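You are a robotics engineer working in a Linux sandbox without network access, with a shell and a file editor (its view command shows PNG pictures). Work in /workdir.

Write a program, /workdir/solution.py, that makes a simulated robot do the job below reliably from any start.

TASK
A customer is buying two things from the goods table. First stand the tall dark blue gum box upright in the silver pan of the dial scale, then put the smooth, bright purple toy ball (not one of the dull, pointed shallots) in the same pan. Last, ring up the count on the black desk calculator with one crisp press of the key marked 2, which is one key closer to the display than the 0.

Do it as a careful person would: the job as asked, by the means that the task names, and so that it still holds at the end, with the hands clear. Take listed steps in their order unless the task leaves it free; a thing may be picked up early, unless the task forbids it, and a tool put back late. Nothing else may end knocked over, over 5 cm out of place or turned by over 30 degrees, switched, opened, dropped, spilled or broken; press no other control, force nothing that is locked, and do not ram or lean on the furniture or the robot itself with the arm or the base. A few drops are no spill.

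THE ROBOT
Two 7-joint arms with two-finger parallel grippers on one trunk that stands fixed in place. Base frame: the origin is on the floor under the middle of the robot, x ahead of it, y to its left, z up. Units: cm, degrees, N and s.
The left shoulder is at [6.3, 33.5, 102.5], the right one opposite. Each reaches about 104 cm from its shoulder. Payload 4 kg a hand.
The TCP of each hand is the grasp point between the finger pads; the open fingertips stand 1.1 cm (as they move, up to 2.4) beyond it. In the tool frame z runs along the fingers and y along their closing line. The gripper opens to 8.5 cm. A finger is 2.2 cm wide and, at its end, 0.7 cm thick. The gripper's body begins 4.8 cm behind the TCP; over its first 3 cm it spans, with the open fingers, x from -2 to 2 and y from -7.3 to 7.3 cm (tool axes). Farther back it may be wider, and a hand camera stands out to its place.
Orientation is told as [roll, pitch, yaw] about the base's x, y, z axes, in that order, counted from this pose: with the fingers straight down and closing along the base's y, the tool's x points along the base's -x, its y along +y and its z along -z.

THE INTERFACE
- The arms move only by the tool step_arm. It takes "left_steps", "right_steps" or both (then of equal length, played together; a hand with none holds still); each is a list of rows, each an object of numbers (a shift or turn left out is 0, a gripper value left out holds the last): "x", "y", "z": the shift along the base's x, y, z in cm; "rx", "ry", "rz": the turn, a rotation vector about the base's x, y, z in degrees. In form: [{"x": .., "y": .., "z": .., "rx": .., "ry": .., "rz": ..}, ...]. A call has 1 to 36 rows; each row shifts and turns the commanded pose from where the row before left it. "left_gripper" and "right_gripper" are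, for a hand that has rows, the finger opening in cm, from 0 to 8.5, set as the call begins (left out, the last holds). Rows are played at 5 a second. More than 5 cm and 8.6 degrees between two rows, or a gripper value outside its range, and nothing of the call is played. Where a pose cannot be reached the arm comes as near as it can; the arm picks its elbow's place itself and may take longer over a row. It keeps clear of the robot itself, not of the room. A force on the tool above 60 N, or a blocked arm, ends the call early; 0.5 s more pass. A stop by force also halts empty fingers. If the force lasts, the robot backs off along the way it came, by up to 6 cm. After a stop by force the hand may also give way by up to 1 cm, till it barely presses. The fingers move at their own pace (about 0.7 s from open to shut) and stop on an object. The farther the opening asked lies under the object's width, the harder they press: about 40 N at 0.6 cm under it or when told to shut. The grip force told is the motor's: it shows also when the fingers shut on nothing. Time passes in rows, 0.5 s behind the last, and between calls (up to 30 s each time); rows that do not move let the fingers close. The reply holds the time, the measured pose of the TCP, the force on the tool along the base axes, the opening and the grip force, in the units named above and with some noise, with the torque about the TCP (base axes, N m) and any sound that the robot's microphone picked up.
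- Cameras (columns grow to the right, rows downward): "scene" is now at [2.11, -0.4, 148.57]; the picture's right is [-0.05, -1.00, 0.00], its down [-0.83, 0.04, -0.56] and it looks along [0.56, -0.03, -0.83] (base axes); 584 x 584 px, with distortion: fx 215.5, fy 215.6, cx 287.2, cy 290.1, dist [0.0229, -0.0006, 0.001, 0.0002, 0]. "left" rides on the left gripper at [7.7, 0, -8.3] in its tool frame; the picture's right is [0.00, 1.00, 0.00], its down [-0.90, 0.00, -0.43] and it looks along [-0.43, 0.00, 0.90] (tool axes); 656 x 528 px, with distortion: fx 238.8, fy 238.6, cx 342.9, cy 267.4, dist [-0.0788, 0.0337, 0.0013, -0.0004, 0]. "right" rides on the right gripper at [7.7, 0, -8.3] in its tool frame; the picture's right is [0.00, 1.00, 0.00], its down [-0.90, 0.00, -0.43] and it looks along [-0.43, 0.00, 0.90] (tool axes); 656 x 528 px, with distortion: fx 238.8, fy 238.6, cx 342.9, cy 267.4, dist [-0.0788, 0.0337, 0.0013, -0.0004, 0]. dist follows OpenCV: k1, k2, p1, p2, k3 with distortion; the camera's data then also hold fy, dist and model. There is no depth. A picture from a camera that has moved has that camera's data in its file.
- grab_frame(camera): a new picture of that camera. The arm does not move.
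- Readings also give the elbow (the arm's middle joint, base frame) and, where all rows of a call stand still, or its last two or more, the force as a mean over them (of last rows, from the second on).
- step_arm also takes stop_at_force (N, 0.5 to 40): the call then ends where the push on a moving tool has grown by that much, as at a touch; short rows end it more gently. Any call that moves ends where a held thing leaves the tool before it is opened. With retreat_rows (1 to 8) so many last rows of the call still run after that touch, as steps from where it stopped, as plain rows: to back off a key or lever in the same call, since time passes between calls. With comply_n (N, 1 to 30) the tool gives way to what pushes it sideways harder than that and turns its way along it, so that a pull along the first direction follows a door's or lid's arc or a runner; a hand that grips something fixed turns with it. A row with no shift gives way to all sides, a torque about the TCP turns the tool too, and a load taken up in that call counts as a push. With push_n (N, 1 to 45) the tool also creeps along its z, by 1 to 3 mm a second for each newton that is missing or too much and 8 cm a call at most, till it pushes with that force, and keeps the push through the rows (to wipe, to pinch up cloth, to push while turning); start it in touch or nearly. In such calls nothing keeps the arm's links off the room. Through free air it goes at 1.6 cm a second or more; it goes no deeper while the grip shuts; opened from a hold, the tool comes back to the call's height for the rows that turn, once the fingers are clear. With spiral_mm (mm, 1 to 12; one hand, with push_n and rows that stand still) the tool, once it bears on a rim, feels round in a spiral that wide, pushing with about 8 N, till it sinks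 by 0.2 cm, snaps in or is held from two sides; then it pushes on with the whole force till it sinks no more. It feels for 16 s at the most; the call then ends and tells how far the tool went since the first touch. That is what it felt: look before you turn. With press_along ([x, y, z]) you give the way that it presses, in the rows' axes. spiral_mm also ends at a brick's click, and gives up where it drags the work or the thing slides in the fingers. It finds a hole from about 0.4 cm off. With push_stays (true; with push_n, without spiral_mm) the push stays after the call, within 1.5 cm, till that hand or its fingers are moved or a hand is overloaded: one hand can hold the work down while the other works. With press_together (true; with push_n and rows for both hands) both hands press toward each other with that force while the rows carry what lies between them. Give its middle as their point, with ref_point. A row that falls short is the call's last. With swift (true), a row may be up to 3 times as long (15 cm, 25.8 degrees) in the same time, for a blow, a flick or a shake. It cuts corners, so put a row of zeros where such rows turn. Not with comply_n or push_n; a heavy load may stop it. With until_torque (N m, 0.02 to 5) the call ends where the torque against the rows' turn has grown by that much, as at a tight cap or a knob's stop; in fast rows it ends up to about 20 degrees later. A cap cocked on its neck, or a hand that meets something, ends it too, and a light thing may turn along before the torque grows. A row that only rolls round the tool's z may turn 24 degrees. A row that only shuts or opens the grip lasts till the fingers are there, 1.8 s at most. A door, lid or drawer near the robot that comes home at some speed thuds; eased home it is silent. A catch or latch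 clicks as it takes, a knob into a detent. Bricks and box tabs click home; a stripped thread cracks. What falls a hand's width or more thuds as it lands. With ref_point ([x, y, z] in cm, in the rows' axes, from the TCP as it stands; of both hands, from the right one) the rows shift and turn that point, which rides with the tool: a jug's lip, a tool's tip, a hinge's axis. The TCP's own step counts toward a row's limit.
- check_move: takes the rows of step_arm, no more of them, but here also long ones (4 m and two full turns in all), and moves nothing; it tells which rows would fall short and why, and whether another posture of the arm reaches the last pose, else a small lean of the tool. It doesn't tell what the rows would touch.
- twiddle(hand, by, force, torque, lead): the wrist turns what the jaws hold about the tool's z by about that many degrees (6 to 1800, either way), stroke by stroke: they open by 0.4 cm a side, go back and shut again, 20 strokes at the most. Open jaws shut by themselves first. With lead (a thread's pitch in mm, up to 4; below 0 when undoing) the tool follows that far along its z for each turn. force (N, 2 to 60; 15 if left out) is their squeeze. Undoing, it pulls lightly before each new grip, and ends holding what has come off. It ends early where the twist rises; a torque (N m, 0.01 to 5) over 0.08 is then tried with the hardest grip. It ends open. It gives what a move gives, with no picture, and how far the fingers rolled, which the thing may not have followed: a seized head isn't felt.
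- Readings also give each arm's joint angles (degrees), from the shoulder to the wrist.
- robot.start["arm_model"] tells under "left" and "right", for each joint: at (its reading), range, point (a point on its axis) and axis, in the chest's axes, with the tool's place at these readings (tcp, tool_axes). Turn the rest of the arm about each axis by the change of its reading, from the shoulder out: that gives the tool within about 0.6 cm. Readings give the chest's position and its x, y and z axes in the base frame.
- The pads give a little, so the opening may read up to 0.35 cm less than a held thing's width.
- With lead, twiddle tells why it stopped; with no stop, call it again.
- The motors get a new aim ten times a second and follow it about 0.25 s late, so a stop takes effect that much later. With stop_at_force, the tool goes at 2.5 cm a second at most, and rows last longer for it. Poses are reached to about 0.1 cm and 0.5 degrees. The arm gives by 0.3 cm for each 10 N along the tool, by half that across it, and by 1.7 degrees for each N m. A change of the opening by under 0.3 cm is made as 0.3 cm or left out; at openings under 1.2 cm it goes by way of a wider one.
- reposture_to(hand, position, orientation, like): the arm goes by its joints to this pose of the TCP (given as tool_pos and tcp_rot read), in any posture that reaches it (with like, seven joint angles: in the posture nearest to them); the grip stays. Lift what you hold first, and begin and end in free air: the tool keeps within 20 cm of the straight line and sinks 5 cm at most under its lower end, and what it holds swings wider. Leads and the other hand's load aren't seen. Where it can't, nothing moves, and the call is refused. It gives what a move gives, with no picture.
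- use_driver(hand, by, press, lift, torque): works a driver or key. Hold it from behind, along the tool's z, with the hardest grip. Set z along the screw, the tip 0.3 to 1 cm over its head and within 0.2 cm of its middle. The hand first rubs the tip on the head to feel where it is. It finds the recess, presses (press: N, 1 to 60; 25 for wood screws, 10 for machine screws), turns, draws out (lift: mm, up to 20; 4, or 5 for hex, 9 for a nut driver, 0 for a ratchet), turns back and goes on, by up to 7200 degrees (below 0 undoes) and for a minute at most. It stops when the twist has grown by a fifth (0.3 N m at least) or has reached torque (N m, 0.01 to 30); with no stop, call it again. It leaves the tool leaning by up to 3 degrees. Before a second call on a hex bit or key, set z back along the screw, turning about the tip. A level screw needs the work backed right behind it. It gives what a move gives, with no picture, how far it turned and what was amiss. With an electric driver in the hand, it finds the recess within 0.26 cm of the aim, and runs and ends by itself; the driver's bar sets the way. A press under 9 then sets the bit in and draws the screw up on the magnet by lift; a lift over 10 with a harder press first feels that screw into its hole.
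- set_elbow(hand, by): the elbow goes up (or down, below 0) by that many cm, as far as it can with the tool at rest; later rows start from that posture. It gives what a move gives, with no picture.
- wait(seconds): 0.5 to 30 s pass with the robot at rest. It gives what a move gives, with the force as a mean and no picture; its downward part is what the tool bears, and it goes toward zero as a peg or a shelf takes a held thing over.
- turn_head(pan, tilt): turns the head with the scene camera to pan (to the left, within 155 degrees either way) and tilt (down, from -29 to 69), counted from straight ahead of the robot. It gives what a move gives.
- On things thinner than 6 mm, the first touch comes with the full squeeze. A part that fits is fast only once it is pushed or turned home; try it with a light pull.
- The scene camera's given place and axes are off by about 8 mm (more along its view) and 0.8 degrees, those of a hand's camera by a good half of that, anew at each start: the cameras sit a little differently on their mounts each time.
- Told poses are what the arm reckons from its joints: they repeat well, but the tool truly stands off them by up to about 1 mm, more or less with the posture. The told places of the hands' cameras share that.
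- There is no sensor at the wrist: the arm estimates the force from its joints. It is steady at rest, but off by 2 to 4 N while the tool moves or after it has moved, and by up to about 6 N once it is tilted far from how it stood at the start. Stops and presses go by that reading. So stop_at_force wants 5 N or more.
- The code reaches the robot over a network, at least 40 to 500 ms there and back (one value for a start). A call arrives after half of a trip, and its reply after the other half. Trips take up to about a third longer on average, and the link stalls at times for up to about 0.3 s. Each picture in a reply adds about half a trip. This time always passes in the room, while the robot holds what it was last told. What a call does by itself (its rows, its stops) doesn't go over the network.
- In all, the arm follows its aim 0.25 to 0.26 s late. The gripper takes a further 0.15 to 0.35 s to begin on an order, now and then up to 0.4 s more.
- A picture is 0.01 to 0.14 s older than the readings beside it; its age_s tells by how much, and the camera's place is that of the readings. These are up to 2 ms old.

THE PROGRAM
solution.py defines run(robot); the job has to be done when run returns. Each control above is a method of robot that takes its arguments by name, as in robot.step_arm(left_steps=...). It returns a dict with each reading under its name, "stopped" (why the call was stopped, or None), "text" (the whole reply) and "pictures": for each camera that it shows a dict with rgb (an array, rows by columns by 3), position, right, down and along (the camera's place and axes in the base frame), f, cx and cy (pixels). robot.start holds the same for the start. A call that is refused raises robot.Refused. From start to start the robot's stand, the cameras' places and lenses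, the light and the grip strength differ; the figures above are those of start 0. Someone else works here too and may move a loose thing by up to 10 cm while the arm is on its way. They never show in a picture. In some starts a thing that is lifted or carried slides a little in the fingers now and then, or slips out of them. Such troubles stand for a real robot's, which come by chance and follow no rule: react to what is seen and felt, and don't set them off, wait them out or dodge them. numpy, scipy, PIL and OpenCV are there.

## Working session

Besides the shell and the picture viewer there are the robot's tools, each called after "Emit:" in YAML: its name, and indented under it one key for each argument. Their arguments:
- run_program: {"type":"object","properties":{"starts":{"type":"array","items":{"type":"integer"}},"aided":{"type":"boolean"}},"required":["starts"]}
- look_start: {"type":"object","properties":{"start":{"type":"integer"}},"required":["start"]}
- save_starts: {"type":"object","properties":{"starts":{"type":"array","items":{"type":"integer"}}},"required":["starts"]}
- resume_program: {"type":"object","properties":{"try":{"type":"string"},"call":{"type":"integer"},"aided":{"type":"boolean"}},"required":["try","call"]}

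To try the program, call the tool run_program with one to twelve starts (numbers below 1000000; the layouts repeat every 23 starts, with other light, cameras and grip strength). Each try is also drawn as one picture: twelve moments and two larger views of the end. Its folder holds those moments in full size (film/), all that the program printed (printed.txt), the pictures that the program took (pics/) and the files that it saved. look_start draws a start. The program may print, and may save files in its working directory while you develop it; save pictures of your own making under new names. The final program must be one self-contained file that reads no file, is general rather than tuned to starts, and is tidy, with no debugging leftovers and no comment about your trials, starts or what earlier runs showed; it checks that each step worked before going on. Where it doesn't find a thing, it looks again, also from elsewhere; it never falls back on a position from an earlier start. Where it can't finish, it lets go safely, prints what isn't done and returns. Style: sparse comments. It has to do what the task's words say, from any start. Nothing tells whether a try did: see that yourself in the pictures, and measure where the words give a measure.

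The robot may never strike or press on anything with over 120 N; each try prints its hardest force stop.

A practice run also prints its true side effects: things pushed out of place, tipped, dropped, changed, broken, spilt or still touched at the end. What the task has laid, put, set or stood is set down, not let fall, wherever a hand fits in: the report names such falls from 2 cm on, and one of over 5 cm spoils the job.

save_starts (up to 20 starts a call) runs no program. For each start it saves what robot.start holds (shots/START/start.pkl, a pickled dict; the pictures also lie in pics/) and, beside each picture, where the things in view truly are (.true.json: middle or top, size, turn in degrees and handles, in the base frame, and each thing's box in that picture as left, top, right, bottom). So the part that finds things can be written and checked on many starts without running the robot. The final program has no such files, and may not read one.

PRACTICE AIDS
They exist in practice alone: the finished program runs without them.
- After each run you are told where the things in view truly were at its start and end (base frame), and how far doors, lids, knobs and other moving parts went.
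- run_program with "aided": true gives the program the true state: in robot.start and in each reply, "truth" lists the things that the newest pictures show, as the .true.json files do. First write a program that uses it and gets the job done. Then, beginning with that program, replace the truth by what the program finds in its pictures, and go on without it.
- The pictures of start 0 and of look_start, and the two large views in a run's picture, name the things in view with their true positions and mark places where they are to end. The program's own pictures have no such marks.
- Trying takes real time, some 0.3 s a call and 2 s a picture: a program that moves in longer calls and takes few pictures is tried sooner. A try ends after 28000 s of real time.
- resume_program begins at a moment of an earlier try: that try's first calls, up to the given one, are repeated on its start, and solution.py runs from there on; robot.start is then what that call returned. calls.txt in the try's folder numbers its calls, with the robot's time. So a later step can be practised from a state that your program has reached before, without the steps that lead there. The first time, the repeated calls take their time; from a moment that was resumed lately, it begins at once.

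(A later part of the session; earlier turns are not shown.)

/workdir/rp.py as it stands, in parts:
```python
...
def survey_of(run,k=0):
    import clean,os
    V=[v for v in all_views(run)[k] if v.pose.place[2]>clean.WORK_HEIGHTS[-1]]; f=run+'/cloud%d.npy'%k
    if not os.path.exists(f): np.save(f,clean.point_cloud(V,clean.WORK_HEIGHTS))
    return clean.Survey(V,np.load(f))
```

```bash
cd /workdir && cat src/p2.py
```

```text
# ---------------------------------------------------------------- things

def contrast(view, colour, edges, outward, margin):
    """How much more of the colour lies inside the edge points than outside, within a margin and a pixel or so."""
    reach = outward * (margin + 1.3 * np.linalg.norm(edges - view.pose.place, axis=-1, keepdims=True) / view.focal[0])
    steps = [view.sample(colour, edges - step) - view.sample(colour, edges + step) for step in (reach, reach / 2)]
    return np.nan_to_num((steps[0] + steps[1]) / 2)


def sharpness(view, edges, outward, margin):
    """How clearly the picture changes across the edge points, from 0 to 1."""
    step = np.linalg.norm(contrast(view, "tone", edges, outward, margin), axis=-1)
    return step / (step + 2)


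class Thing:
    """A known shape. `score` tells how well a batch of poses fits one view."""
    name = colour = None
    spot = np.zeros(3)  # a point of that colour, in the thing's own axes
    yaws = (0,)
    spread = (0.7, 0.7, 0.7, 0, 0, 0)
    enough = 0.3  # the rating from which it counts as seen
    opening = 0.0  # of the fingers that approach it

    def __init__(self):
        self.pose = None
        self.random = np.random.default_rng(0)

    def score(self, view, poses, margin):
        raise NotImplementedError

    def rate(self, views, poses, margin):
        return np.sort([self.score(view, poses, margin) for view in views], axis=0)[-4:].mean(0)

    def fit(self, views, guess, spread, rounds=16, count=200):
        """Cross-entropy search around a guess, from coarse to fine. Gives the pose and its rating."""
        mean, scatter = np.zeros(6), np.diag(np.array(spread, float))
        for margin in np.geomspace(np.clip(0.7 * max(spread[:3]), 0.1, 1.4), 0.02, rounds):
            changes = mean + self.random.standard_normal((count, len(scatter))) @ scatter
            elite = changes[np.argsort(-self.rate(views, nudged(guess, changes), margin))[:count // 8]]
            mean = elite.mean(0)
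            scatter = np.vstack([(elite - mean) / np.sqrt(len(elite)), 0.5 * scatter[:len(elite)]])
        return nudged(guess, mean), self.rate(views, nudged(guess, mean[None]), 0.2)[0]

    def find(self, survey):
        """Searches along the rays of the colour's blobs. Tells whether the thing was found."""
        views = survey.views
        spots = colour_spots(views, self.colour, max(self.spread[0], 0.8))
        guesses, ratings = [], []
        for yaw in self.yaws if len(spots) else ():
            axes = turn(yaw * UP)
            places = spots - axes @ self.spot
            guesses += [Pose(place, axes) for place in places]
            ratings += list(self.rate(views, Pose(places, np.tile(axes, (len(places), 1, 1))), 1.0))
        seeds = []
        for k in np.argsort(ratings)[::-1]:
            if len(seeds) < 6 and sum(np.linalg.norm(guesses[k].place - seed.place) < 12 for seed in seeds) < 2:
                seeds.append(guesses[k])
        fits = [self.fit(views, seed, self.spread) for seed in seeds]
        return self.adopt(*max(fits, key=lambda fit: fit[1], default=(None, 0)))

    def follow(self, views, spread, leniency=1.0):
        pose, rating = self.fit(views, self.pose, spread)
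        return self.adopt(pose, rating / leniency)

    def adopt(self, pose, rating):
        if rating >= self.enough:
            self.pose = pose
        return rating >= self.enough


def colour_spots(views, colour, cell):
    """Places that have the colour in several views."""
    places = [np.zeros((0, 3))]
    for view in views:
        mask = cv2.morphologyEx(np.uint8(view.field(colour) > 0.7), cv2.MORPH_OPEN, np.ones((3, 3), np.uint8))
        _, _, stats, middles = cv2.connectedComponentsWithStats(mask)
        for ray in view.rays(middles[1 + np.argsort(-stats[1:, cv2.CC_STAT_AREA])[:12]]):
            if ray[2] < -0.2:
                places.append(view.pose.place + np.outer(WORK_HEIGHTS - view.pose.place[2], ray / ray[2]))
    places = thinned(np.vstack(places), cell)
    if not len(places):
        return places
    votes = np.sum([view.sample(colour, places[:, None])[:, 0] > 0.5 for view in views], axis=0)
    return places[votes >= min(3, len(views))][:4000]


def thinned(points, cell):
    return points[np.unique(np.floor(points / cell).astype(int), axis=0, return_index=True)[1]]


def box_edges():
    """Points along a box's twelve edges, with each one's direction and its two faces' normals."""
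    rows = []
    for axis, one, two in product(range(3), (1, -1), (1, -1)):
        along, first, second = np.roll(np.eye(3), -axis, axis=0) * [[1], [one], [two]]
        for share in np.linspace(-0.85, 0.85, 4 + int(BOX_HALF[axis] / 2)):
            rows.append(((along * share + first + second) * BOX_HALF, along, first, second))
    return np.moveaxis(np.array(rows), 1, 0)


class Box(Thing):
    name, colour = "gum box", "dark blue"
    yaws = range(0, 180, 30)
    spread = (2.0, 2.0, 2.0, 0, 0, 15)
    enough = 0.55
    width, height = 2 * BOX_HALF[1:]
    opening, room = 7.0, 1.2
    body = np.array(list(product(np.linspace(-1, 1, 4), (-1, 1), np.linspace(-1, 1, 7)))) * BOX_HALF
    padding = 0.0
    points, along, first, second = box_edges()
    inside = np.array(list(product((-0.6, 0, 0.6), (-0.5, 0.5), (-0.5, 0, 0.5, 0.85)))) * BOX_HALF

    def score(self, view, poses, margin):
        sight = unit(self.points - poses.local(view.pose.place[None]))
        outline = np.sum(sight * self.first, -1) * np.sum(sight * self.second, -1) < 0
        outward = unit(np.cross(self.along, sight))
        outward *= np.sign(np.sum(outward * (self.first + self.second), -1, keepdims=True))
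        edges, outward = poses.points(self.points), outward @ np.swapaxes(poses.axes, 1, 2)
        steps = contrast(view, self.colour, edges, outward, margin) + sharpness(view, edges, outward, margin)
        filled = np.nan_to_num(view.sample(self.colour, poses.points(self.inside)), nan=0.5).mean(1)
        return filled * np.sum(steps * outline, 1) / np.maximum(outline.sum(1), 1)

    def distance(self, points):
        beyond = np.abs((points - self.pose.place) @ self.pose.axes) - BOX_HALF
        return np.linalg.norm(np.maximum(beyond, 0), axis=-1) + np.minimum(beyond.max(-1), 0)

    def covers(self, points):
        return self.distance(points) < 2.6

    def tilt(self):
        return np.degrees(np.arccos(min(self.pose.axes[2, 2], 1.0)))


class Ball(Thing):
    name, colour = "toy ball", "purple"
    enough = 0.35
    width = height = 2 * BALL_RADIUS
    opening, room = 4.3, 2.5
    body, padding = np.zeros((1, 3)), BALL_RADIUS

    def distance(self, points):
        return np.linalg.norm(points - self.pose.place, axis=-1) - BALL_RADIUS

    def covers(self, points):
        return self.distance(points) < 0.6

    def score(self, view, poses, margin):
        sight = poses.place - view.pose.place
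        across = unit(np.cross(sight, view.pose.axes[:, 0]))
        ring = heading(np.arange(0, 360, 12))[:, :2] @ np.stack([across, unit(np.cross(sight, across))], 1)
        radius = BALL_RADIUS / np.sqrt(np.maximum(1 - BALL_RADIUS ** 2 / np.sum(sight ** 2, 1), 0.1))
        outline = poses.place[:, None] + ring * radius[:, None, None]
        purple = contrast(view, self.colour, outline, ring, margin).mean(1)
        return np.sqrt(np.maximum(purple, 0)) * sharpness(view, outline, ring, margin).mean(1)


def key_place(column, row):
    """From key 2: columns count to the right, rows toward the display."""
    return np.array([*(KEY_PITCH * (column, row)), 0.0])


class Keypad(Thing):
    """Its pose is the top of key 2. The row below holds the orange C, the 0 and the green equals key."""
    name, colour = "calculator", "green"
    spot = key_place(1, -1)
    yaws = range(0, 360, 10)
    spread = (0.4, 0.4, 0.5, 0, 0, 4)
    enough = 0.2
    sides = heading(np.arange(0, 360, 90))
    outward = np.tile(sides, (16, 1))
    borders = np.repeat([key_place(*key) for key in product(range(-1, 3), repeat=2)], 4, axis=0) + KEY_HALF * outward

    def score(self, view, poses, margin):
        green, orange = (view.sample(colour, poses.points(key_place(column, -1) + 0.7 * self.sides)).mean(1)
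                         for colour, column in (("green", 1), ("orange", -1)))
        marks = np.nan_to_num(green) * np.nan_to_num(orange, nan=0.5)
        outward = self.outward @ np.swapaxes(poses.axes, 1, 2)
        grid = contrast(view, "light", poses.points(self.borders), outward, 0.08).mean(1)
        return np.sqrt(np.minimum(marks, 0.5)) * (0.2 + 12 * grid)

    def display(self, view):
        """The digits that the display shows; none if it is hidden."""
        down, right = np.mgrid[1.0:-1.0:-0.05, -4.4:4.4:0.05]
        light = view.sample("light", self.pose.points(DISPLAY_MIDDLE + np.stack([right, down, 0 * down], -1)))
        if np.isnan(light).any():
            return ""
        ink = np.uint8(light < (np.median(light) + np.percentile(light, 1)) / 2)
        _, labels, stats, _ = cv2.connectedComponentsWithStats(ink)
        marks = [glyph(labels == k) for k, (x, _, w, h, _) in enumerate(stats) if k and h > 18 and 7 < w < 60 and x > 0]
        return "".join(max("0123456789", key=lambda digit: mark @ drawn(digit)) for mark in marks)


def glyph(mask):
    x, y, w, h = cv2.boundingRect(np.uint8(mask))
    shades = cv2.resize(np.float32(mask[y:y + h, x:x + w]), (12, 20), interpolation=cv2.INTER_AREA).ravel()
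    return (shades - shades.mean()) / (shades.std() + 1e-6)


def drawn(digit):
    return glyph(cv2.putText(np.zeros((120, 120), np.uint8), digit, (20, 95), cv2.FONT_HERSHEY_SIMPLEX, 3, 1, 14))


class Pan(Thing):
    """Its pose is the middle of the rim."""
    name = "scale pan"
    enough = 0.38
    radius = depth = None
    ring = heading(np.arange(0, 360, 5))

    def score(self, view, poses, margin):
        return sharpness(view, poses.place[:, None] + self.radius * self.ring, self.ring, margin).mean(1)

    def find(self, survey):
        """Takes the most complete level ring of a pan's size that has a floor a little below it."""
        cloud, best, depth = survey.cloud, 0.45, None
        for height in self.pose.place[2] + np.arange(-1, 1.5, 0.5) if self.pose else WORK_HEIGHTS:
            layer = thinned(cloud[np.abs(cloud[:, 2] - height) < 0.6], 0.5)
            for middle, radius in circles(layer[:, :2], self.random) if len(layer) > 40 else ():
                away = np.linalg.norm(cloud[:, :2] - middle, axis=1)
                rim = cloud[(np.abs(away - radius) < 0.4) & (np.abs(cloud[:, 2] - height) < 0.6)]
                floor = cloud[(away < 0.4 * radius) & (np.abs(height - 5 - cloud[:, 2]) < 3), 2]
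                share = len(np.unique(azimuth_of((rim[:, :2] - middle).T) // 5)) / 72
                if share > best and (self.depth or len(floor) > 15):
                    best, depth = share, self.depth or np.median(rim[:, 2]) - np.median(floor)
                    x, y, self.radius = least_squares(
                        lambda c: np.linalg.norm(rim[:, :2] - c[:2], axis=1) - c[2], [*middle, radius]).x
                    self.pose = Pose(np.array([x, y, np.median(rim[:, 2])]), np.eye(3))
        self.depth = self.depth or depth
        return depth is not None

    def covers(self, points):
        offset = points - self.floor()
        return (np.hypot(offset[:, 0], offset[:, 1]) < self.radius + 1.5) & (offset[:, 2] > -2)

    def floor(self):
        return self.pose.place - self.depth * UP

    def distance(self, points):
        """To the bowl, and to the scale's column under it."""
        offset = points - self.pose.place
        flat = np.stack([np.hypot(offset[..., 0], offset[..., 1]), offset[..., 2]], -1)
        profile = np.array([(0, -1), (0.5, -1), (0.69, -0.78), (0.83, -0.42), (0.93, 0), (1.03, 0)])
        profile = np.vstack([profile * (self.radius, self.depth), [(0.5 * self.radius, -60)]])
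        gaps = []
        for start, end in [*zip(profile[:5], profile[1:6]), (profile[1], profile[6])]:
            share = np.clip((flat - start) @ (end - start) / np.sum((end - start) ** 2), 0, 1)
            gaps.append(np.linalg.norm(flat - start - share[..., None] * (end - start), axis=-1))
        return np.min(gaps, axis=0)


def circles(points, random, sizes=(9.0, 14.5)):
    """The few circles through random triples of points that meet the most points."""
    triples = points[random.integers(len(points), size=(3000, 3))]
    chords = triples[:, 1:] - triples[:, :1]
    usable = np.abs(np.linalg.det(chords)) > 10
    reach = np.linalg.solve(chords[usable], np.sum(chords[usable] ** 2, -1, keepdims=True) / 2)[..., 0]
    radii = np.linalg.norm(reach, axis=1)
    sized = (radii > sizes[0]) & (radii < sizes[1])
    middles, radii = (triples[usable, 0] + reach)[sized], radii[sized]
    met = np.sum(np.abs(np.linalg.norm(points - middles[:, None], axis=-1) - radii[:, None]) < 0.3, axis=1)
    return [(middles[k], radii[k]) for k in np.argsort(-met)[:3]]


class Pads(Thing):
    """The gripper's own finger pads. Their pose is the tool's."""

    def score(self, view, poses, margin):
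        tip, inner = fingertip_reach(view.opening) - 0.08, view.opening / 2
        top, bottom, outer, root = 0.86, -1.08, inner + 0.84, tip - 3.53
        lines = [((bottom, inner, tip), (top, inner, tip), (0, -1, 0)),
                 ((bottom, inner, tip), (bottom, inner, root), (-1, 0, 0)),
                 ((top, outer, tip), (top, outer, root), (0, 1, 0)),
                 ((top, inner, tip), (top, outer, tip), (0, 0, 1)),
                 ((top, inner, root), (top, outer, root), (0, 0, 1))]
        edges = np.vstack([np.linspace(start, end, 8)[1:-1] for start, end, _ in lines])
        across = np.repeat([line[2] for line in lines], 6, axis=0)
        edges, across = (np.vstack([rows, rows * (1, -1, 1)]) for rows in (edges, across))
        return sharpness(view, poses.points(edges), across @ view.tool.axes.T, margin).mean(1)


def calibrate(views):
    """Corrects the views and gives each camera's mounting error. The pads fix what features leave loose."""
    pairs = matched_features(views)
    if len(pairs) < len(views):
        raise Unfinished("the pictures have too little in common to calibrate the cameras")
    errors = mount_errors(views, pairs, np.zeros((2, 6)), 0.1)
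    for hand, error in zip(HANDS, errors):
        own = [view for view in views if view.hand == hand]
        blend = copy(own[-1])
        blend.rgb, blend.free, blend.fields = np.mean([view.rgb for view in own], 0), np.ones_like(blend.free), {}
        pads, rating = Pads().fit([blend], blend.tool, (0.2, 0.2, 0.3, 0, 0, 0))
        if rating > 0.4:
            error[:3] -= (pads.place - blend.tool.place) @ blend.told.axes
    return dict(zip(HANDS, mount_errors(views, pairs, errors, np.repeat([30, 0.1], 3))))
```

```bash
cd /workdir && cat src/p3.py
```

```text
# ---------------------------------------------------------------- planning

class Reach(NamedTuple):
    """A working pose of a hand, and the straight shift that leads out of it."""
    hand: str
    pose: Pose
    way_out: np.ndarray
    cost: float

    def standoff(self, share=1.0):
        return self.pose.shifted(share * self.way_out)

    def moved(self, motion):
        return self._replace(pose=motion.then(self.pose), way_out=motion.axes @ self.way_out)


def overreach(hand, poses):
    """How far the wrist lies outside the arm's easy range."""
    span = np.linalg.norm(poses.backed(WRIST_LENGTH).place - SHOULDERS[hand], axis=-1)
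    return np.maximum(span - 69, 0) + np.maximum(28 - span, 0)


def other(hand):
    return HANDS[1 - HANDS.index(hand)]


def loaded_spheres(thing, grip, opening):
    """The hand with a thing in it; `grip` is the thing's pose in the tool frame."""
    load = np.column_stack([grip.points(thing.body), np.full(len(thing.body), thing.padding)])
    return np.vstack([hand_spheres(opening), load])


class Obstacles:
    """Cloud points, taken as solid down to a level, and shapes that know their own distance."""
    climbs = np.vstack([UP] + [np.cos(slant) * UP + np.sin(slant) * heading(np.arange(0, 360, 30))
                               for slant in np.radians((20, 45, 70))])

    def __init__(self, cloud, level, shapes):
        cloud = cloud[cloud[:, 2] > level]
        cloud = cloud[cKDTree(cloud).query_ball_point(cloud, 1.0, return_length=True) >= 7]
        tops = thinned(cloud[np.argsort(-cloud[:, 2])], (0.4, 0.4, 1000))
        drops = np.arange(0, WORK_HEIGHTS[-1] - WORK_HEIGHTS[0], 0.6)
        self.tree = cKDTree(np.vstack([tops[tops[:, 2] - drop > level] - drop * UP for drop in drops]) + 0.4 * UP)
        self.shapes = shapes

    def gaps(self, poses, spheres):
        points = poses.points(spheres[:, :3])
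        distances = [np.minimum(self.tree.query(points, distance_upper_bound=15)[0], 15)]
        return np.min(distances + [shape.distance(points) for shape in self.shapes], axis=0) - spheres[:, 3]

    def ranked(self, reaches, spheres, count, least_gap=-0.6):
        """Those that have room and lie in the arm's range, the best first, and up to `count` for each hand."""
        reaches = list(reaches)
        poses, ways = batch([reach.pose for reach in reaches]), np.array([reach.way_out for reach in reaches])
        gaps = np.min([self.gaps(poses.shifted(share * ways), spheres) for share in (0, 0.2, 0.4, 0.7, 1)], axis=0)
        beyond = np.array([overreach(reach.hand, reach.pose) for reach in reaches])
        crowding = np.exp(-gaps / 0.6)
        costs = 2 * crowding.max(1) + 0.15 * crowding.sum(1) + beyond + [reach.cost for reach in reaches]
        chosen = []
        for k in np.argsort(costs):
            wanted = sum(reach.hand == reaches[k].hand for reach in chosen) < count
            if wanted and gaps[k].min() > least_gap and beyond[k] < 2.5:
                chosen.append(reaches[k])
        return chosen

    def route(self, hand, start, goal, spheres, room=2.5, margin=3.0):
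        """Both ends climb out of the clutter until a straight way joins them. Gives the way out and the way in."""
        ends = [start], [goal]
        share = np.linspace(0, 1, 25)[:, None]
        for _ in range(70):
            shift, spin = difference(ends[0][-1], ends[1][-1])
            line = Pose(ends[0][-1].place + share * shift, turn(share * spin) @ ends[0][-1].axes)
            gaps = self.gaps(line, spheres).min(1)
            if gaps.min() >= margin:
                return ends[0][1:], ends[1][::-1]
            cramped = gaps[[0, -1]] < margin
            end = ends[cramped.argmax() if cramped.any() else int(shift[2] < 0)]
            steps = end[-1].shifted(1.5 * self.climbs)
            merit = np.minimum(self.gaps(steps, spheres).min(1), room) + 0.8 * self.climbs[:, 2]
            end.append(Pose(steps.place[np.argmax(merit - overreach(hand, steps))], steps.axes))
        raise Setback(f"there is no free way for the {hand} hand")


def azimuths(hand, place, step):
    """Directions in which this hand can lean toward a place, each with its turn from the easiest."""
    easiest = azimuth_of(place - SHOULDERS[hand])
    return [(easiest + off, abs(off)) for off in np.arange(-72, 73, step)]


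def box_grasps(box):
    """Across the narrow side and well below the top, as far on as the knuckles allow."""
    for hand, side, tilt, below, back in product(HANDS, (1, -1), (56, 62, 68), (5.5, 4.0, 2.5), (1.0, 2.5, 4.0)):
        ahead = side * box.pose.axes[:, 0]
        if ahead @ unit(box.pose.place - SHOULDERS[hand]) > 0:
            bite = 2.3 * np.sin(np.radians(tilt)) - 1.95 * np.cos(np.radians(tilt))
            place = box.pose.place + (BOX_HALF[2] - below) * UP + (bite - BOX_HALF[0]) * ahead
            yield Reach(hand, Pose(place, leaning(azimuth_of(ahead), tilt)), (below + 3) * UP - back * ahead,
                        0.03 * abs(tilt - 63) - 0.4 * below - 0.05 * back)


def ball_views(ball, distance):
    for hand, tilt in product(HANDS, range(10, 51, 10)):
        for azimuth, off in azimuths(hand, ball.pose.place, 12):
            pose = Pose(ball.pose.place, leaning(azimuth, tilt)).backed(distance)
            yield Reach(hand, pose, 4 * UP, 0.002 * off + 0.01 * tilt)


def ball_grasps(ball):
    """Near the fingertips, and a little off the pads' middle if that gives more room."""
    for hand, tilt in product(HANDS, range(8, 45, 4)):
        for azimuth, off in azimuths(hand, ball.pose.place, 4):
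            axes = leaning(azimuth, tilt)
            for aside, steepness in product((0, 0.35), (0, 1)):
                pose = Pose(ball.pose.place + axes @ (aside, 0, -1.2), axes)
                yield Reach(hand, pose, 6 * unit(steepness * UP - axes[:, 2]), 0.002 * off + 0.01 * tilt + aside / 2)


def box_places(hand, grip, pan, box, ball):
    """In the pan's middle, but for a little room on the ball's side."""
    for spin in range(-40, 41, 10):
        axes = turn((azimuth_of(box.pose.axes[:, 0]) + spin) * UP)
        aside = -0.7 * axes[:, 1] * np.sign(axes[:, 1] @ (ball.pose.place - pan.pose.place))
        pose = Pose(pan.floor() + BOX_HALF[2] * UP + aside, axes).then(grip.inverse())
        yield Reach(hand, pose, 4 * UP, 0.02 * abs(spin))


def ball_places(hand, grip, pan):
    for (azimuth, off), slant, share, tilt in product(azimuths(hand, pan.floor(), 8), (-20, 0, 20),
                                                      (0.3, 0.35, 0.4, 0.45, 0.5), range(28, 53, 4)):
        place = pan.floor() + BALL_RADIUS * UP - share * pan.radius * heading(azimuth + slant)
        axes = leaning(azimuth, tilt)
        yield Reach(hand, Pose(place - axes @ grip.place, axes), 4 * UP, 0.003 * (off + abs(slant)))


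def key_touches(keypad):
    """The shut fingers' lower edge on the middle of the key."""
    edge = np.array([-1.1, 0, fingertip_reach(0)])
    for hand, tilt in product(HANDS, (28, 32, 36, 40, 44)):
        for azimuth, off in azimuths(hand, keypad.pose.place, 8):
            axes = leaning(azimuth, tilt)
            place = keypad.pose.place + KEY_CROWN * UP - axes @ edge
            yield Reach(hand, Pose(place, axes), -8 * axes[:, 2], 0.004 * off + 0.01 * abs(tilt - 34))


# ---------------------------------------------------------------- arms

def rows_to(start, way, step, spin_step):
    rows = []
    for goal in way:
        shift, spin = difference(start, goal)
        count = max(1, int(np.ceil(max(np.linalg.norm(shift) / step, np.linalg.norm(spin) / spin_step) - 0.01)))
        rows += [dict(zip(("x", "y", "z", "rx", "ry", "rz"), (np.r_[shift, spin] / count).tolist()))] * count
        start = goal
    return rows


class Arms:
    def __init__(self, robot):
        self.robot, self.readings = robot, robot.start
        self.mounts = {}

    def tool(self, hand):
        axes = Rotation.from_euler("xyz", self.readings[hand + "_tcp_rot"], degrees=True).as_matrix() @ TOOL_DOWN
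        return Pose(np.array(self.readings[hand + "_tool_pos"], float), axes)

    def opening(self, hand):
        return float(np.clip(self.readings[hand + "_grip_width"], 0, WIDE_OPEN))

    def look(self, hand, reply=None):
        picture = (reply or self.robot.grab_frame(camera=hand))["pictures"][hand]
        view = View(hand, picture, self.tool(hand), self.opening(hand))
        if self.mounts:
            view.correct(self.mounts[hand])
        return view

    def play(self, hand, rows, **options):
        self.readings = self.robot.step_arm(**{hand + "_steps": rows}, **options)
        return self.readings["stopped"]

    def set_opening(self, hand, opening):
        self.play(hand, [{"z": 0.0}] * 3, **{hand + "_gripper": float(opening)})

    def unwind(self, hand):
        """Eases a twisted arm, so that it does not run into its joints' ends. The tool keeps its pose."""
        if np.abs(self.readings[hand + "_joint angles"][:3]).max() > 120:
            with suppress(self.robot.Refused):
                self.readings = self.robot.reposture_to(hand=hand, position=self.readings[hand + "_tool_pos"],
                                                        orientation=self.readings[hand + "_tcp_rot"], like=EASY_POSTURE)

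    def reaches(self, hand, way):
        way = way[::-1][::len(way) // 36 + 1][::-1]
        reply = self.robot.check_move(**{hand + "_steps": rows_to(self.tool(hand), way, 400, 180)})
        return "fall short" not in reply["text"]

    def move(self, hand, way, step=4.0, feel=None):
        """False if the tool felt a touch of `feel` newtons or lost its load on the way."""
        rows = rows_to(self.tool(hand), way, step, min(7.5, 3 * step + 1))
        for first in range(0, len(rows), 36):
            stopped = self.play(hand, rows[first:first + 36], **({"stop_at_force": feel} if feel else {}))
            if stopped and (feel or "left the tool" in stopped):
                return False
            if stopped:
                raise Setback(f"the {hand} arm was {stopped}")
        if way:
            shift, spin = difference(self.tool(hand), way[-1])
            if np.linalg.norm(shift) > 1 or np.linalg.norm(spin) > 4:
                raise Setback(f"the {hand} arm did not reach its pose")
        return True
```

```bash
cd /workdir && cat src/p4.py; cat src/dev.py
```

```text
# ---------------------------------------------------------------- the job

@dataclass
class Load:
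    hand: str
    thing: Thing
    source: Pose
    grip: Pose  # the thing's pose in the tool frame

    def tool_for(self, pose, rise=0.0):
        return pose.then(self.grip.inverse()).shifted(rise * UP)


class Job:
    def __init__(self, robot):
        self.arms = Arms(robot)
        self.pan, self.box, self.ball, self.keypad = Pan(), Box(), Ball(), Keypad()
        self.cloud, self.table = np.zeros((0, 3)), WORK_HEIGHTS[0]
        self.shifts = cycle(SURVEY_SHIFTS)
        self.load = None

    def obstacles(self, but=None, level=None):
        shapes = [thing for thing in (self.pan, self.box, self.ball) if thing.pose and thing is not but]
        return Obstacles(self.cloud, level or self.table + 0.7, shapes)

    def way_to(self, hand, goal):
        out, into = self.obstacles().route(hand, self.arms.tool(hand), goal, hand_spheres(self.arms.opening(hand)))
        return out + into

    def in_free_air(self, pose):
        obstacles = self.obstacles()
        while obstacles.gaps(pose, hand_spheres(WIDE_OPEN)).min() < 4:
            pose = pose.shifted(2 * UP)
        return pose

    def rest(self, hand):
        """Out of the way, with the camera on the pan."""
        pose = tool_pose(*RESTS[hand])
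        if self.pan.pose:
            pose = self.in_free_air(Pose(pose.place, leaning(azimuth_of(self.pan.pose.place - pose.place), 62)))
        if np.linalg.norm(np.concatenate(difference(self.arms.tool(hand), pose))) > 2:
            self.arms.move(hand, self.way_to(hand, pose))
            self.arms.unwind(hand)

    def survey(self, shift, views):
        for hand, viewpoints in VIEWPOINTS.items():
            self.rest(other(hand))
            self.arms.set_opening(hand, WIDE_OPEN)
            for viewpoint in viewpoints:
                way = self.way_to(hand, self.in_free_air(tool_pose(*viewpoint).shifted(shift)))
                if self.arms.reaches(hand, way):
                    self.arms.move(hand, way)
                    views.append(self.arms.look(hand))
        self.arms.mounts = self.arms.mounts or calibrate(views)
        views = [view for view in views if view.pose.place[2] > WORK_HEIGHTS[-1]]
        return Survey(views, point_cloud(views, WORK_HEIGHTS))

    def locate(self, things, views=()):
        """Surveys the table, again from elsewhere if need be, and maps it without the things of known shape."""
        views = list(views)
        for shift in islice(self.shifts, len(SURVEY_SHIFTS)):
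            survey = self.survey(np.array(shift), views)
            things = [thing for thing in things if not thing.find(survey)]
            self.cloud = survey.cloud
            for thing in (self.pan, self.box, self.ball):
                if thing.pose and thing not in things:
                    self.cloud = self.cloud[~thing.covers(self.cloud)]
            if not things:
                return self.withdraw()
        raise Unfinished("cannot find the " + " or the ".join(thing.name for thing in things))

    def get_ready(self):
        views = [self.arms.look(hand, self.arms.readings) for hand in HANDS]
        for hand in HANDS:
            self.arms.move(hand, [tool_pose(*HALF_ROLLS[hand])])
            views.append(self.arms.look(hand))
        self.locate([self.pan, self.box, self.ball, self.keypad], views)
        self.table = self.box.pose.place[2] - self.box.height / 2

    def map_around_ball(self, distance=16):
        """Close views bring out the low, faint edges that the fingers have to pass."""
        sight = np.column_stack([np.linspace(CAMERA_PLACE, distance * UP, 16)[:-3], np.full(13, -1.5)])
        reaches = self.obstacles(but=self.ball).ranked(ball_views(self.ball, distance),
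                                                       np.vstack([hand_spheres(WIDE_OPEN), sight]), 60, 2.5)
        views = []
        for hand, pose, *_ in reaches:
            spacing = [np.linalg.norm(pose.points(CAMERA_PLACE) - view.pose.place) for view in views]
            if hand == reaches[0].hand and len(views) < 5 and min(spacing, default=np.inf) > 4.5:
                way = self.way_to(hand, pose)
                if self.arms.reaches(hand, way):
                    self.arms.move(hand, way)
                    views.append(self.arms.look(hand))
        if len(views) >= 3:
            if not self.ball.follow(views, (0.4, 0.4, 0.4, 0, 0, 0)):
                raise Setback("the toy ball is no longer where it was")
            points = point_cloud(views, self.ball.pose.place[2] + np.arange(-15, 18, 0.25))
            self.cloud = np.vstack([self.cloud, points[(self.ball.distance(points) < 10) & ~self.ball.covers(points)]])

    def close_in(self, reach, thing):
        """Goes to the standoff, looking on the way, and gives the refined reach."""
        self.arms.set_opening(reach.hand, thing.opening)
        planned, views = thing.pose, []
        way = self.way_to(reach.hand, reach.standoff())
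        far = [pose for pose in way if apart(pose, way[-1]) > 7]
        for leg in filter(None, (far, way[len(far):])):
            self.arms.move(reach.hand, [thing.pose.then(planned.inverse()).then(pose) for pose in leg])
            views.append(self.arms.look(reach.hand))
            seen = thing.follow(views[-1:], np.multiply(thing.spread, (0.6, 0.6, 0, 0, 0, 0.4)))
            if not seen or apart(thing.pose, planned) > 1:
                raise Setback(f"the {thing.name} is no longer where it was")
        thing.follow(views, (0.15, 0.15, 0.3, 0, 0, thing.spread[5] / 8))
        return reach.moved(thing.pose.then(planned.inverse()))

    def plan_transfer(self, thing):
        """A grasp and a pose in the pan that have room and that the arm can join."""
        obstacles = self.obstacles(but=thing)
        grasps = box_grasps(thing) if thing is self.box else ball_grasps(thing)
        for grasp in obstacles.ranked(grasps, hand_spheres(thing.opening), 8):
            grip = grasp.pose.inverse().then(thing.pose)
            places = (box_places(grasp.hand, grip, self.pan, self.box, self.ball) if thing is self.box
                      else ball_places(grasp.hand, grip, self.pan))
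            for place in obstacles.ranked(places, loaded_spheres(thing, grip, thing.opening), 3):
                above = place.pose.shifted((self.pan.depth + 5) * UP)
                lifted = Pose(np.r_[grasp.pose.place[:2], above.place[2]], grasp.pose.axes)
                if self.arms.reaches(grasp.hand, [grasp.standoff(), grasp.pose, lifted, above, place.pose]):
                    return grasp, place.pose.then(grip)
        raise Setback(f"no hand has room and reach to bring the {thing.name} to the pan")

    def holds(self, hand, thing):
        return thing.width - SQUEEZE + 0.14 < self.arms.opening(hand) < thing.width + 0.4

    def pick(self, grasp, thing):
        hand = grasp.hand
        self.arms.move(hand, [grasp.standoff(0.9), grasp.pose], 0.5, feel=8)
        if apart(self.arms.tool(hand), grasp.pose) < 0.8:
            self.arms.set_opening(hand, thing.width - SQUEEZE)
        if not self.holds(hand, thing):
            self.arms.set_opening(hand, thing.opening)
            self.arms.move(hand, [grasp.standoff()], 1.2)
            raise Setback(f"the fingers did not get hold of the {thing.name}")
        self.load = Load(hand, thing, thing.pose, self.arms.tool(hand).inverse().then(thing.pose))

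    def let_go(self, pose):
        """`pose` is where the thing is expected to be from now on."""
        load, self.load = self.load, None
        load.thing.pose = pose
        self.arms.set_opening(load.hand, load.thing.opening)

    def feel_load(self):
        load = self.load
        if not self.holds(load.hand, load.thing):
            self.let_go(load.source)
            raise Setback(f"the {load.thing.name} slipped out of the fingers")

    def check_load(self):
        """The box may slide or swing in the fingers, so both cameras measure it anew."""
        self.feel_load()
        if self.load.thing is self.box:
            tool = self.arms.tool(self.load.hand)
            self.box.pose = tool.then(self.load.grip)
            if not self.box.follow([self.arms.look(hand) for hand in HANDS], (1, 0.1, 2, 0, 5, 0), leniency=0.6):
                raise Setback("cannot see how the gum box sits in the fingers")
            self.load.grip = tool.inverse().then(self.box.pose)

    def carry(self, target, rise, check):
        """Lifts the load clear, then brings it to `rise` above its target pose."""
        load, obstacles = self.load, self.obstacles(but=self.load.thing)
        for lifting in (True, False):
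            out, into = obstacles.route(load.hand, self.arms.tool(load.hand), load.tool_for(target, rise),
                                        loaded_spheres(load.thing, load.grip, load.thing.width), load.thing.room, 3.5)
            self.arms.move(load.hand, out if lifting else out + into, 2.0)
            check()

    def set_down(self, target):
        """Lowers the load until it bears on its support."""
        load = self.load
        for _ in range(3):
            self.arms.move(load.hand, [load.tool_for(target, 2)], 0.5, feel=8)
            self.check_load()
            self.arms.move(load.hand, [load.tool_for(target, 1.2)], 0.4, feel=8)
            touched = not self.arms.move(load.hand, [load.tool_for(target, -2)], 0.12, feel=5)
            self.feel_load()
            if touched and self.arms.tool(load.hand).place[2] < load.tool_for(target, 1).place[2]:
                return self.let_go(target)
        raise Setback(f"the {load.thing.name} does not come to rest in the pan")

    def pan_drift(self, hand):
        """How far the pan has been moved since it was last seen."""
        views, before = [self.arms.look(hand)], self.pan.pose
        stayed = self.pan.fit(views, before, (0.3, 0.3, 0, 0, 0, 0))[1]
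        pose, moved = self.pan.fit(views, before, (5, 5, 0, 0, 0, 0))
        if moved > stayed + 0.08:
            self.pan.adopt(pose, moved)
        if max(stayed, moved) < self.pan.enough:
            raise Setback("the scale pan is no longer where it was")
        return self.pan.pose.place - before.place

    def in_pan(self, thing):
        offset = thing.pose.place - self.pan.floor() - thing.height / 2 * UP
        if thing is self.box:
            return np.hypot(*offset[:2]) < 0.35 * self.pan.radius and abs(offset[2]) < 1.5 and thing.tilt() < 10
        return np.hypot(*offset[:2]) < 0.8 * self.pan.radius and -2 < offset[2] < self.pan.depth

    def seen_in_pan(self, thing):
        views = [self.arms.look(hand) for hand in HANDS]
        if thing is self.box:
            return thing.follow(views, (1, 1, 0.3, 1.5, 1.5, 5), leniency=0.7) and self.in_pan(thing)
        return any(thing.follow([view], (2, 2, 0, 0, 0, 0), leniency=0.8) and self.in_pan(thing) for view in views)

    def transfer(self, thing):
        if self.in_pan(thing):
            return
        if thing is self.ball:
            self.map_around_ball()
        grasp, target = self.plan_transfer(thing)
        hand = grasp.hand
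        self.rest(other(hand))
        self.pick(self.close_in(grasp, thing), thing)
        self.carry(target, self.pan.depth + 4, self.check_load)
        drift = self.pan_drift(other(hand))
        if drift.any():
            self.carry(target.shifted(drift), self.pan.depth + 4, self.check_load)
        self.set_down(target.shifted(drift))
        self.arms.move(hand, [self.arms.tool(hand).backed(6)], 1.2)
        if not self.seen_in_pan(thing):
            raise Setback(f"the {thing.name} is not to be seen in the pan")
        self.rest(hand)

    def weigh_box(self):
        self.persist(lambda: self.transfer(self.box), [self.pan, self.box])

    def weigh_ball(self):
        self.persist(lambda: self.transfer(self.ball), [self.pan, self.ball])
        if not self.seen_in_pan(self.box):
            self.locate([self.box])
            if not self.in_pan(self.box):
                raise Unfinished("the gum box no longer stands in the pan")

    def ring_up(self):
        self.tap(self.persist(self.aim_at_key, [self.keypad]))

    def aim_at_key(self):
        obstacles = self.obstacles(level=self.keypad.pose.place[2] + 1)
        for touch in obstacles.ranked(key_touches(self.keypad), hand_spheres(0), 8):
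            if self.arms.reaches(touch.hand, [touch.standoff(), touch.pose.shifted(-1.5 * UP)]):
                return self.close_in(touch, self.keypad)
        raise Setback("no hand has room and reach for the key")

    def tap(self, touch):
        """Down and up in one stroke, since a held key repeats. It goes again only if nothing was entered."""
        hand = touch.hand
        before = self.keypad.display(self.arms.look(hand))
        for depth in KEY_DEPTHS:
            self.arms.move(hand, [touch.pose.shifted(1.5 * UP)], 1.5)
            down = rows_to(self.arms.tool(hand), [touch.pose.shifted(-depth * UP)], 0.4, 1)
            self.arms.play(hand, down + [{"z": 2.0}, {"z": 0.5}])
            clicks = self.arms.readings["text"].count("click")
            self.arms.move(hand, [touch.standoff()], 1.5)
            view, pressed = self.arms.look(hand), self.keypad.pose
            if not self.keypad.follow([view], (0.2, 0.2, 0, 0, 0, 1)):
                raise Unfinished("the calculator moved during the key press")
            touch = touch.moved(self.keypad.pose.then(pressed.inverse()))
            shown = self.keypad.display(view)
            if shown == "2" or (clicks == 1 and not shown):
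                return
            if clicks or not shown or shown != before:
                raise Unfinished(f"after {clicks} clicks the display seems to read '{shown}'")
        raise Unfinished("the key does not register")

    def persist(self, attempt, things):
        """After each setback, surveys the table for the things concerned and tries again."""
        for _ in range(RETRIES):
            try:
                return attempt()
            except Setback:
                self.withdraw()
                self.locate(things)
        return attempt()

    def withdraw(self):
        """Puts back what is still held, or failing that sets it straight down, and takes the hands out of the way."""
        if self.load:
            with suppress(Setback):
                self.carry(self.load.source, 5, self.feel_load)
        if self.load:
            hand = self.load.hand
            drop = self.arms.tool(hand).place[2] - self.load.tool_for(self.load.source, -1).place[2]
            with suppress(Setback):
                self.arms.move(hand, [self.arms.tool(hand).shifted(-drop * UP)], 0.3, feel=5)
            self.let_go(self.arms.tool(hand).then(self.load.grip))
        for hand in HANDS:
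            self.rest(hand)


def run(robot):
    job = Job(robot)
    steps = [("stand the gum box in the pan", job.weigh_box), ("put the toy ball in the pan", job.weigh_ball),
             ("press the 2 once", job.ring_up)]
    try:
        job.get_ready()
        while steps:
            steps[0][1]()
            steps.pop(0)
    except (Unfinished, robot.Refused) as trouble:
        print(f"Stopped: {trouble}. Not done: {'; '.join(name for name, _ in steps)}.")
    try:
        job.withdraw()
    except (Unfinished, robot.Refused) as trouble:
        print(f"The hands could not withdraw: {trouble}.")


import pickle as _pk, time as _tm
_run = run
def _f(a): return np.array2string(np.asarray(a,float),precision=1,suppress_small=True,max_line_width=300).replace('  ',' ')
def run(robot):
    out = open('out.txt','w'); rec = []; TR = {}
    def P(*a): print(*a,file=out,flush=True)
    def pack(r):
        r = dict(r); r['pictures'] = {c: dict(p, rgb=cv2.imencode('.png',p['rgb'])[1]) for c,p in r.get('pictures',{}).items()}
        for t in r.get('truth',[]): TR[t['name']] = t
        return r
    class Rec:
        Refused = robot.Refused; start = robot.start
        def __getattr__(s, name):
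            def call(**kw):
                r = getattr(robot,name)(**kw); rec.append((name,kw,pack(r)))
                if name == 'step_arm':
                    h = 'left' if 'left_steps' in kw else 'right'
                    P('  m',h[0],len(kw[h+'_steps']),_f(r[h+'_tool_pos']),np.int32(r[h+'_joint angles']),r[h+'_grip_width'],r[h+'_grip_force'],'t',r['clock'],(r['stopped'] or '')[:75],*[l for l in r['text'].split('\n') if 'heard' in l or 'reach' in l])
                if name == 'reposture_to': P('U',kw['hand'],np.int32(r[kw['hand']+'_joint angles']),r['stopped'])
                if name == 'check_move' and 'short' in r['text']: P('  c',r['text'][:200].replace('\n',' '))
                return r
            return call
    rec.append(('start',{},pack(robot.start)))
    names = {'Box':'mint gum box','Ball':'toy ball','Keypad':'calculator two key','Pan':'scale pan'}
    fit = Thing.fit
    def spy(s, views, guess, spread, **kw):
        p, r = fit(s, views, guess, spread, **kw); t = TR.get(names.get(type(s).__name__))
        if tuple(spread) != tuple(s.spread): P('F',type(s).__name__,len(views),'%.2f'%r,_f(p.place),'tilt %.0f'%np.degrees(np.arccos(min(1,abs(p.axes[2,2])))),*(('err',_f(p.place-t['centre']),t.get('tilt')) if t else ()))
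        return p, r
    Thing.fit = spy
    adopt = Thing.adopt
    def spy2(s, p, r):
        if s.pose is None or r < s.enough: P('A',type(s).__name__,'%.2f'%r,p and _f(p.place))
        return adopt(s,p,r)
    Thing.adopt = spy2
    ranked = Obstacles.ranked
    def spy3(s, options, spheres, *n):
        options = list(options); o = ranked(s, options, spheres, *n)
        P('R',len(options),len(o),*[(h,_f(p.place),'az %.0f tilt %.0f'%(azimuth_of(p.axes[:,2]),np.degrees(np.arccos(-p.axes[2,2]))),_f(w),'gap %.2f'%s.gaps(p,spheres[:80]).min()) for h,p,w,_ in o[:1]])
        return o
    Obstacles.ranked = spy3
    locate = Job.locate
    def spy4(s, things, *a):
        P('LOCATE',[t.name for t in things]); return locate(s, things, *a)
    Job.locate = spy4
    digits = Keypad.display; seen = []
    def spy5(s, view):
        d = digits(s, view); seen.append(d)
        down, right = np.mgrid[1.5:-1.5:-0.06, -5:5:0.06]
        cv2.imwrite('disp%d.png'%len(seen), read(view.rgb, *view.project(s.pose.points(DISPLAY_MIDDLE + np.stack([right, down, 0*down], -1))))[...,::-1])
        P('D', d)
        return d
    Keypad.display = spy5
    mab = Job.map_around_ball
    def spy6(s):
        n = len(s.cloud); mab(s); _pk.dump((n,s.cloud,s.table,[tuple(t.pose) for t in (s.pan,s.box,s.ball)],s.pan.radius,s.pan.depth), open('map%d.pkl'%len(rec),'wb'))
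    Job.map_around_ball = spy6
    Setback.__init__ = lambda s, m: P('S', m)
    try: _run(Rec())
    finally:
        Thing.fit, Thing.adopt, Obstacles.ranked, Job.locate, Keypad.display = fit, adopt, ranked, locate, digits
        Job.map_around_ball = mab
        _pk.dump(rec, open('rec.pkl','wb'))
```

```bash
cd /workdir && cat rp.py t12.py sm.py ed.py; ls runs | tr '\n' ' '; ls runs/023_start62
```

```text
import pickle,sys,cv2,numpy as np
class End(Exception): pass
class Replay:
    class Refused(Exception): pass
    def __init__(s,run):
        s.rec=pickle.load(open(run+'/rec.pkl','rb')); s.k=1
        for _,_,r in s.rec:
            for p in r['pictures'].values(): p['rgb']=cv2.imdecode(p['rgb'],1)
        s.start=s.rec[0][2]
    def __getattr__(s,name):
        def call(**kw):
            if s.k>=len(s.rec) or s.rec[s.k][0]!=name: raise End(s.k,name)
            s.k+=1; return s.rec[s.k-1][2]
        return call
    def truth(s):
        T={}
        for _,_,r in s.rec[:s.k]:
            for t in r.get('truth',[]): T[t['name']]=t
        return T
def ready(run):
    import clean,os
    r=Replay(run); j=clean.Job(r); f=run+'/ready.pkl'
    if os.path.exists(f):
        d=pickle.load(open(f,'rb')); r.k=d.pop('k'); j.arms.readings=d.pop('readings'); j.arms.mounts=d.pop('mounts'); j.__dict__.update(d)
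    else:
        j.get_ready(); pickle.dump(dict({k:v for k,v in j.__dict__.items() if k!='arms'},k=r.k,readings=j.arms.readings,mounts=j.arms.mounts),open(f,'wb'))
    return j,r
def all_views(run):
    """survey batches of views, calibrated"""
    import clean,os
    r=Replay(run); a=clean.Arms(r); B=[[a.look(h,r.start) for h in clean.HANDS]]; last='start'
    for k,(n,kw,rep) in enumerate(r.rec[1:],1):
        if n in('step_arm','reposture_to'): a.readings=rep
        if n=='grab_frame' and (k<6 or r.rec[k-2][0]=='check_move') and a.opening(kw['camera'])>8:
            if k>8 and kw['camera']=='right' and last=='left' and len(B[-1])>4: B.append([])
            B[-1].append(a.look(kw['camera'],rep)); last=kw['camera']
    f=run+'/mounts.pkl'
    if not os.path.exists(f): pickle.dump(clean.calibrate(B[0]),open(f,'wb'))
    m=pickle.load(open(f,'rb'))
    for b in B:
        for v in b: v.correct(m[v.hand])
    return B
def survey_of(run,k=0):
    import clean,os
    V=[v for v in all_views(run)[k] if v.pose.place[2]>clean.WORK_HEIGHTS[-1]]; f=run+'/cloud%d.npy'%k
    if not os.path.exists(f): np.save(f,clean.point_cloud(V,clean.WORK_HEIGHTS))
    return clean.Survey(V,np.load(f))
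from rp import *
from clean import *
for run in sys.argv[1:]:
    S=survey_of('runs/'+run); cloud=S.cloud; rnd=np.random.default_rng(0); C=[]
    for height in WORK_HEIGHTS:
        layer=thinned(cloud[np.abs(cloud[:,2]-height)<0.6],0.5)
        for middle,radius in circles(layer[:,:2],rnd) if len(layer)>40 else ():
            away=np.linalg.norm(cloud[:,:2]-middle,axis=1); rim=cloud[(np.abs(away-radius)<0.4)&(np.abs(cloud[:,2]-height)<0.6)]
            floor=cloud[(away<0.4*radius)&(np.abs(height-5-cloud[:,2])<3),2]; under=(away<radius+1)&(np.abs(height-17-cloud[:,2])<8)
            C.append((len(np.unique(azimuth_of((rim[:,:2]-middle).T)//5))/72,np.r_[middle,height],radius,len(floor),under.sum()))
    C.sort(key=lambda c:-c[0]); K=[]
    for c in C:
        if len(K)<3 and all(np.linalg.norm(c[1]-k[1])>6 for k in K):
            K.append(c); P=c[1]+np.linspace(.3,.85,5)[:,None,None]*c[2]*Pan.ring
            t=np.array([v.sample('tone',P) for v in S.views])**2; sat=(t.max(-1)-t.min(-1))/(t.max(-1)+10)
            print(run[4:],'%.2f'%c[0],c[1].round(),'r %.1f'%c[2],c[3:],'sat %.2f'%np.nanmedian(sat))
import sys,glob,re,cv2,numpy as np
rows=[]
for d in sorted(glob.glob('runs/%s_*'%sys.argv[1]),key=lambda s:int(s.split('start')[1])):
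    L=open(d+'/out.txt').read().split('\n'); o=[]
    for l in L:
        w=l.split()
        if l.startswith('F ') and 'Pads' not in l: o.append(w[1][:3]+(w[3][1:] if w[3][0]=='0' and w[3][2]!='0' else '.99' if w[3][0] in '12' else '=0'))
        elif l.startswith('A '): o.append('A:'+w[1][:3]+w[2][1:])
        elif l.startswith('R '):
            m=re.search(r"'(\w)\w+', '\[.* (\S+) ?\]', 'az (\S+) tilt (\d+).*gap (\S+)'",l); o.append('[%s z%s a%s t%s g%s]'%m.groups() if m else '[none]')
        elif l.startswith(('S ','U ')): o.append('<'+l+'>')
        elif l.startswith('LOC'): o.append('LOC')
        elif l.startswith('D '): o.append(l.replace(' ',''))
        elif 'heard' in l: o.append(l[l.index('heard')+7:])
        elif 'left the' in l: o.append('DROP')
        elif l.startswith('  c'): o.append('short')
        elif 'stopped' in l: o.append('stop')
    if len(sys.argv)<3: o=[x for x in o if not(x[0]=='[' and x!='[none]') and not re.match(r'(A:)?(Box|Bal|Key)\.[06-9]|Key.1|stop',x)]
    print(d[9:],' '.join(o)); p=open(d+'/printed.txt').read().strip()
    if p: print('   >>',p[-400:])
    ims=[cv2.imread(f) for f in sorted(glob.glob(d+'/disp*.png'))]
    if ims:
        im=np.hstack([ims[0],ims[-1]]); cv2.putText(im,d[14:],(2,14),0,0.5,(0,0,255),1); rows.append(im)
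if rows:
    while len(rows)%3: rows.append(0*rows[0])
    cv2.imwrite('v/d.png',np.vstack([np.hstack(rows[i:i+3]) for i in range(0,len(rows),3)]))
def sub(f,a,b):
    f='/workdir/src/'+f+'.py'; s=open(f).read(); assert s.count(a)==1,(f,s.count(a),a); open(f,'w').write(s.replace(a,b))
def between(f,a,b,new):
    f='/workdir/src/'+f+'.py'; s=open(f).read(); assert s.count(a)==1,(f,s.count(a),a); i=s.index(a); j=s.index(b,i+1) if b else len(s); open(f,'w').write(s[:i]+new+s[j:])
004_start1 005_start1 006_start1 007_start1 008_start0 008_start10 008_start11 008_start12 008_start2 008_start3 008_start4 008_start5 008_start6 008_start7 008_start8 008_start9 009_start9 010_start9 011_start15 011_start9 012_start0 012_start10 012_start13 012_start14 012_start16 012_start17 012_start18 012_start19 012_start20 012_start21 012_start4 012_start8 013_start0 013_start17 013_start19 013_start8 014_start10 014_start17 014_start19 014_start4 014_start8 015_start10 015_start14 016_start1 017_start1 018_start40 018_start41 018_start42 018_start43 018_start44 018_start45 019_start40 019_start46 019_start47 019_start48 019_start49 019_start50 019_start51 019_start52 019_start53 019_start54 019_start55 019_start56 020_start47 021_start47 021_start50 021_start51 021_start56 022_start47 022_start56 023_start19 023_start57 023_start58 023_start59 023_start60 023_start61 023_start62 023_start63 calls.txt
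cloud0.npy
film
film.png
mounts.pkl
out.txt
pics
printed.txt
ready.pkl
rec.pkl
solution.py
```

```bash
cd /workdir && export OMP_NUM_THREADS=1 OPENBLAS_NUM_THREADS=1 && cat > t13.py <<'E'
from rp import *
from clean import *
S=survey_of('runs/'+sys.argv[1]); ims=[cv2.resize(v.rgb[:440],None,fx=.5,fy=.5,interpolation=cv2.INTER_AREA) for v in S.views]
while len(ims)%4: ims.append(0*ims[0])
cv2.imwrite('v/a.png',np.vstack([np.hstack(ims[i:i+4]) for i in range(0,len(ims),4)])[...,::-1]); print(len(S.views),len(S.cloud))
E
python t13.py 023_start62; python t12.py 023_start62 023_start57 023_start59 023_start60 023_start61 023_start19
```

```text
15 43254
start62 0.93 [ 38. -31.  57.] r 11.1 (0, np.int64(0)) sat 0.15
start62 0.68 [ 73. -70.  66.] r 13.1 (6, np.int64(153)) sat 0.49
start62 0.65 [79.  4. 63.] r 9.6 (0, np.int64(2)) sat 0.26
start57 0.90 [ 38. -29.  56.] r 11.5 (0, np.int64(0)) sat 0.14
start57 0.67 [ 73. -70.  66.] r 14.4 (30, np.int64(310)) sat 0.54
start57 0.56 [82.  5. 63.] r 11.1 (0, np.int64(33)) sat 0.29
start59 0.93 [ 41. -24.  58.] r 10.4 (0, np.int64(0)) sat 0.18
start59 0.69 [ 83. -57.  66.] r 14.1 (8, np.int64(221)) sat 0.36
start59 0.64 [ 73. -14.  92.] r 11.9 (1160, np.int64(1208)) sat 0.31
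start60 0.90 [ 37. -26.  56.] r 11.8 (0, np.int64(0)) sat 0.13
start60 0.74 [ 75. -63.  66.] r 14.2 (11, np.int64(156)) sat 0.44
start60 0.62 [80. 14. 63.] r 11.6 (1, np.int64(0)) sat 0.23
start61 0.90 [ 39. -25.  56.] r 11.0 (0, np.int64(0)) sat 0.21
start61 0.69 [72. 20. 63.] r 9.2 (0, np.int64(0)) sat 0.37
start61 0.69 [ 79. -57.  67.] r 14.5 (16, np.int64(172)) sat 0.51
start19 0.93 [ 36. -32.  58.] r 10.5 (0, np.int64(0)) sat 0.16
start19 0.68 [78.  3. 62.] r 10.9 (0, np.int64(14)) sat 0.25
start19 0.62 [ 69. -27.  92.] r 11.8 (1438, np.int64(1054)) sat 0.28
```

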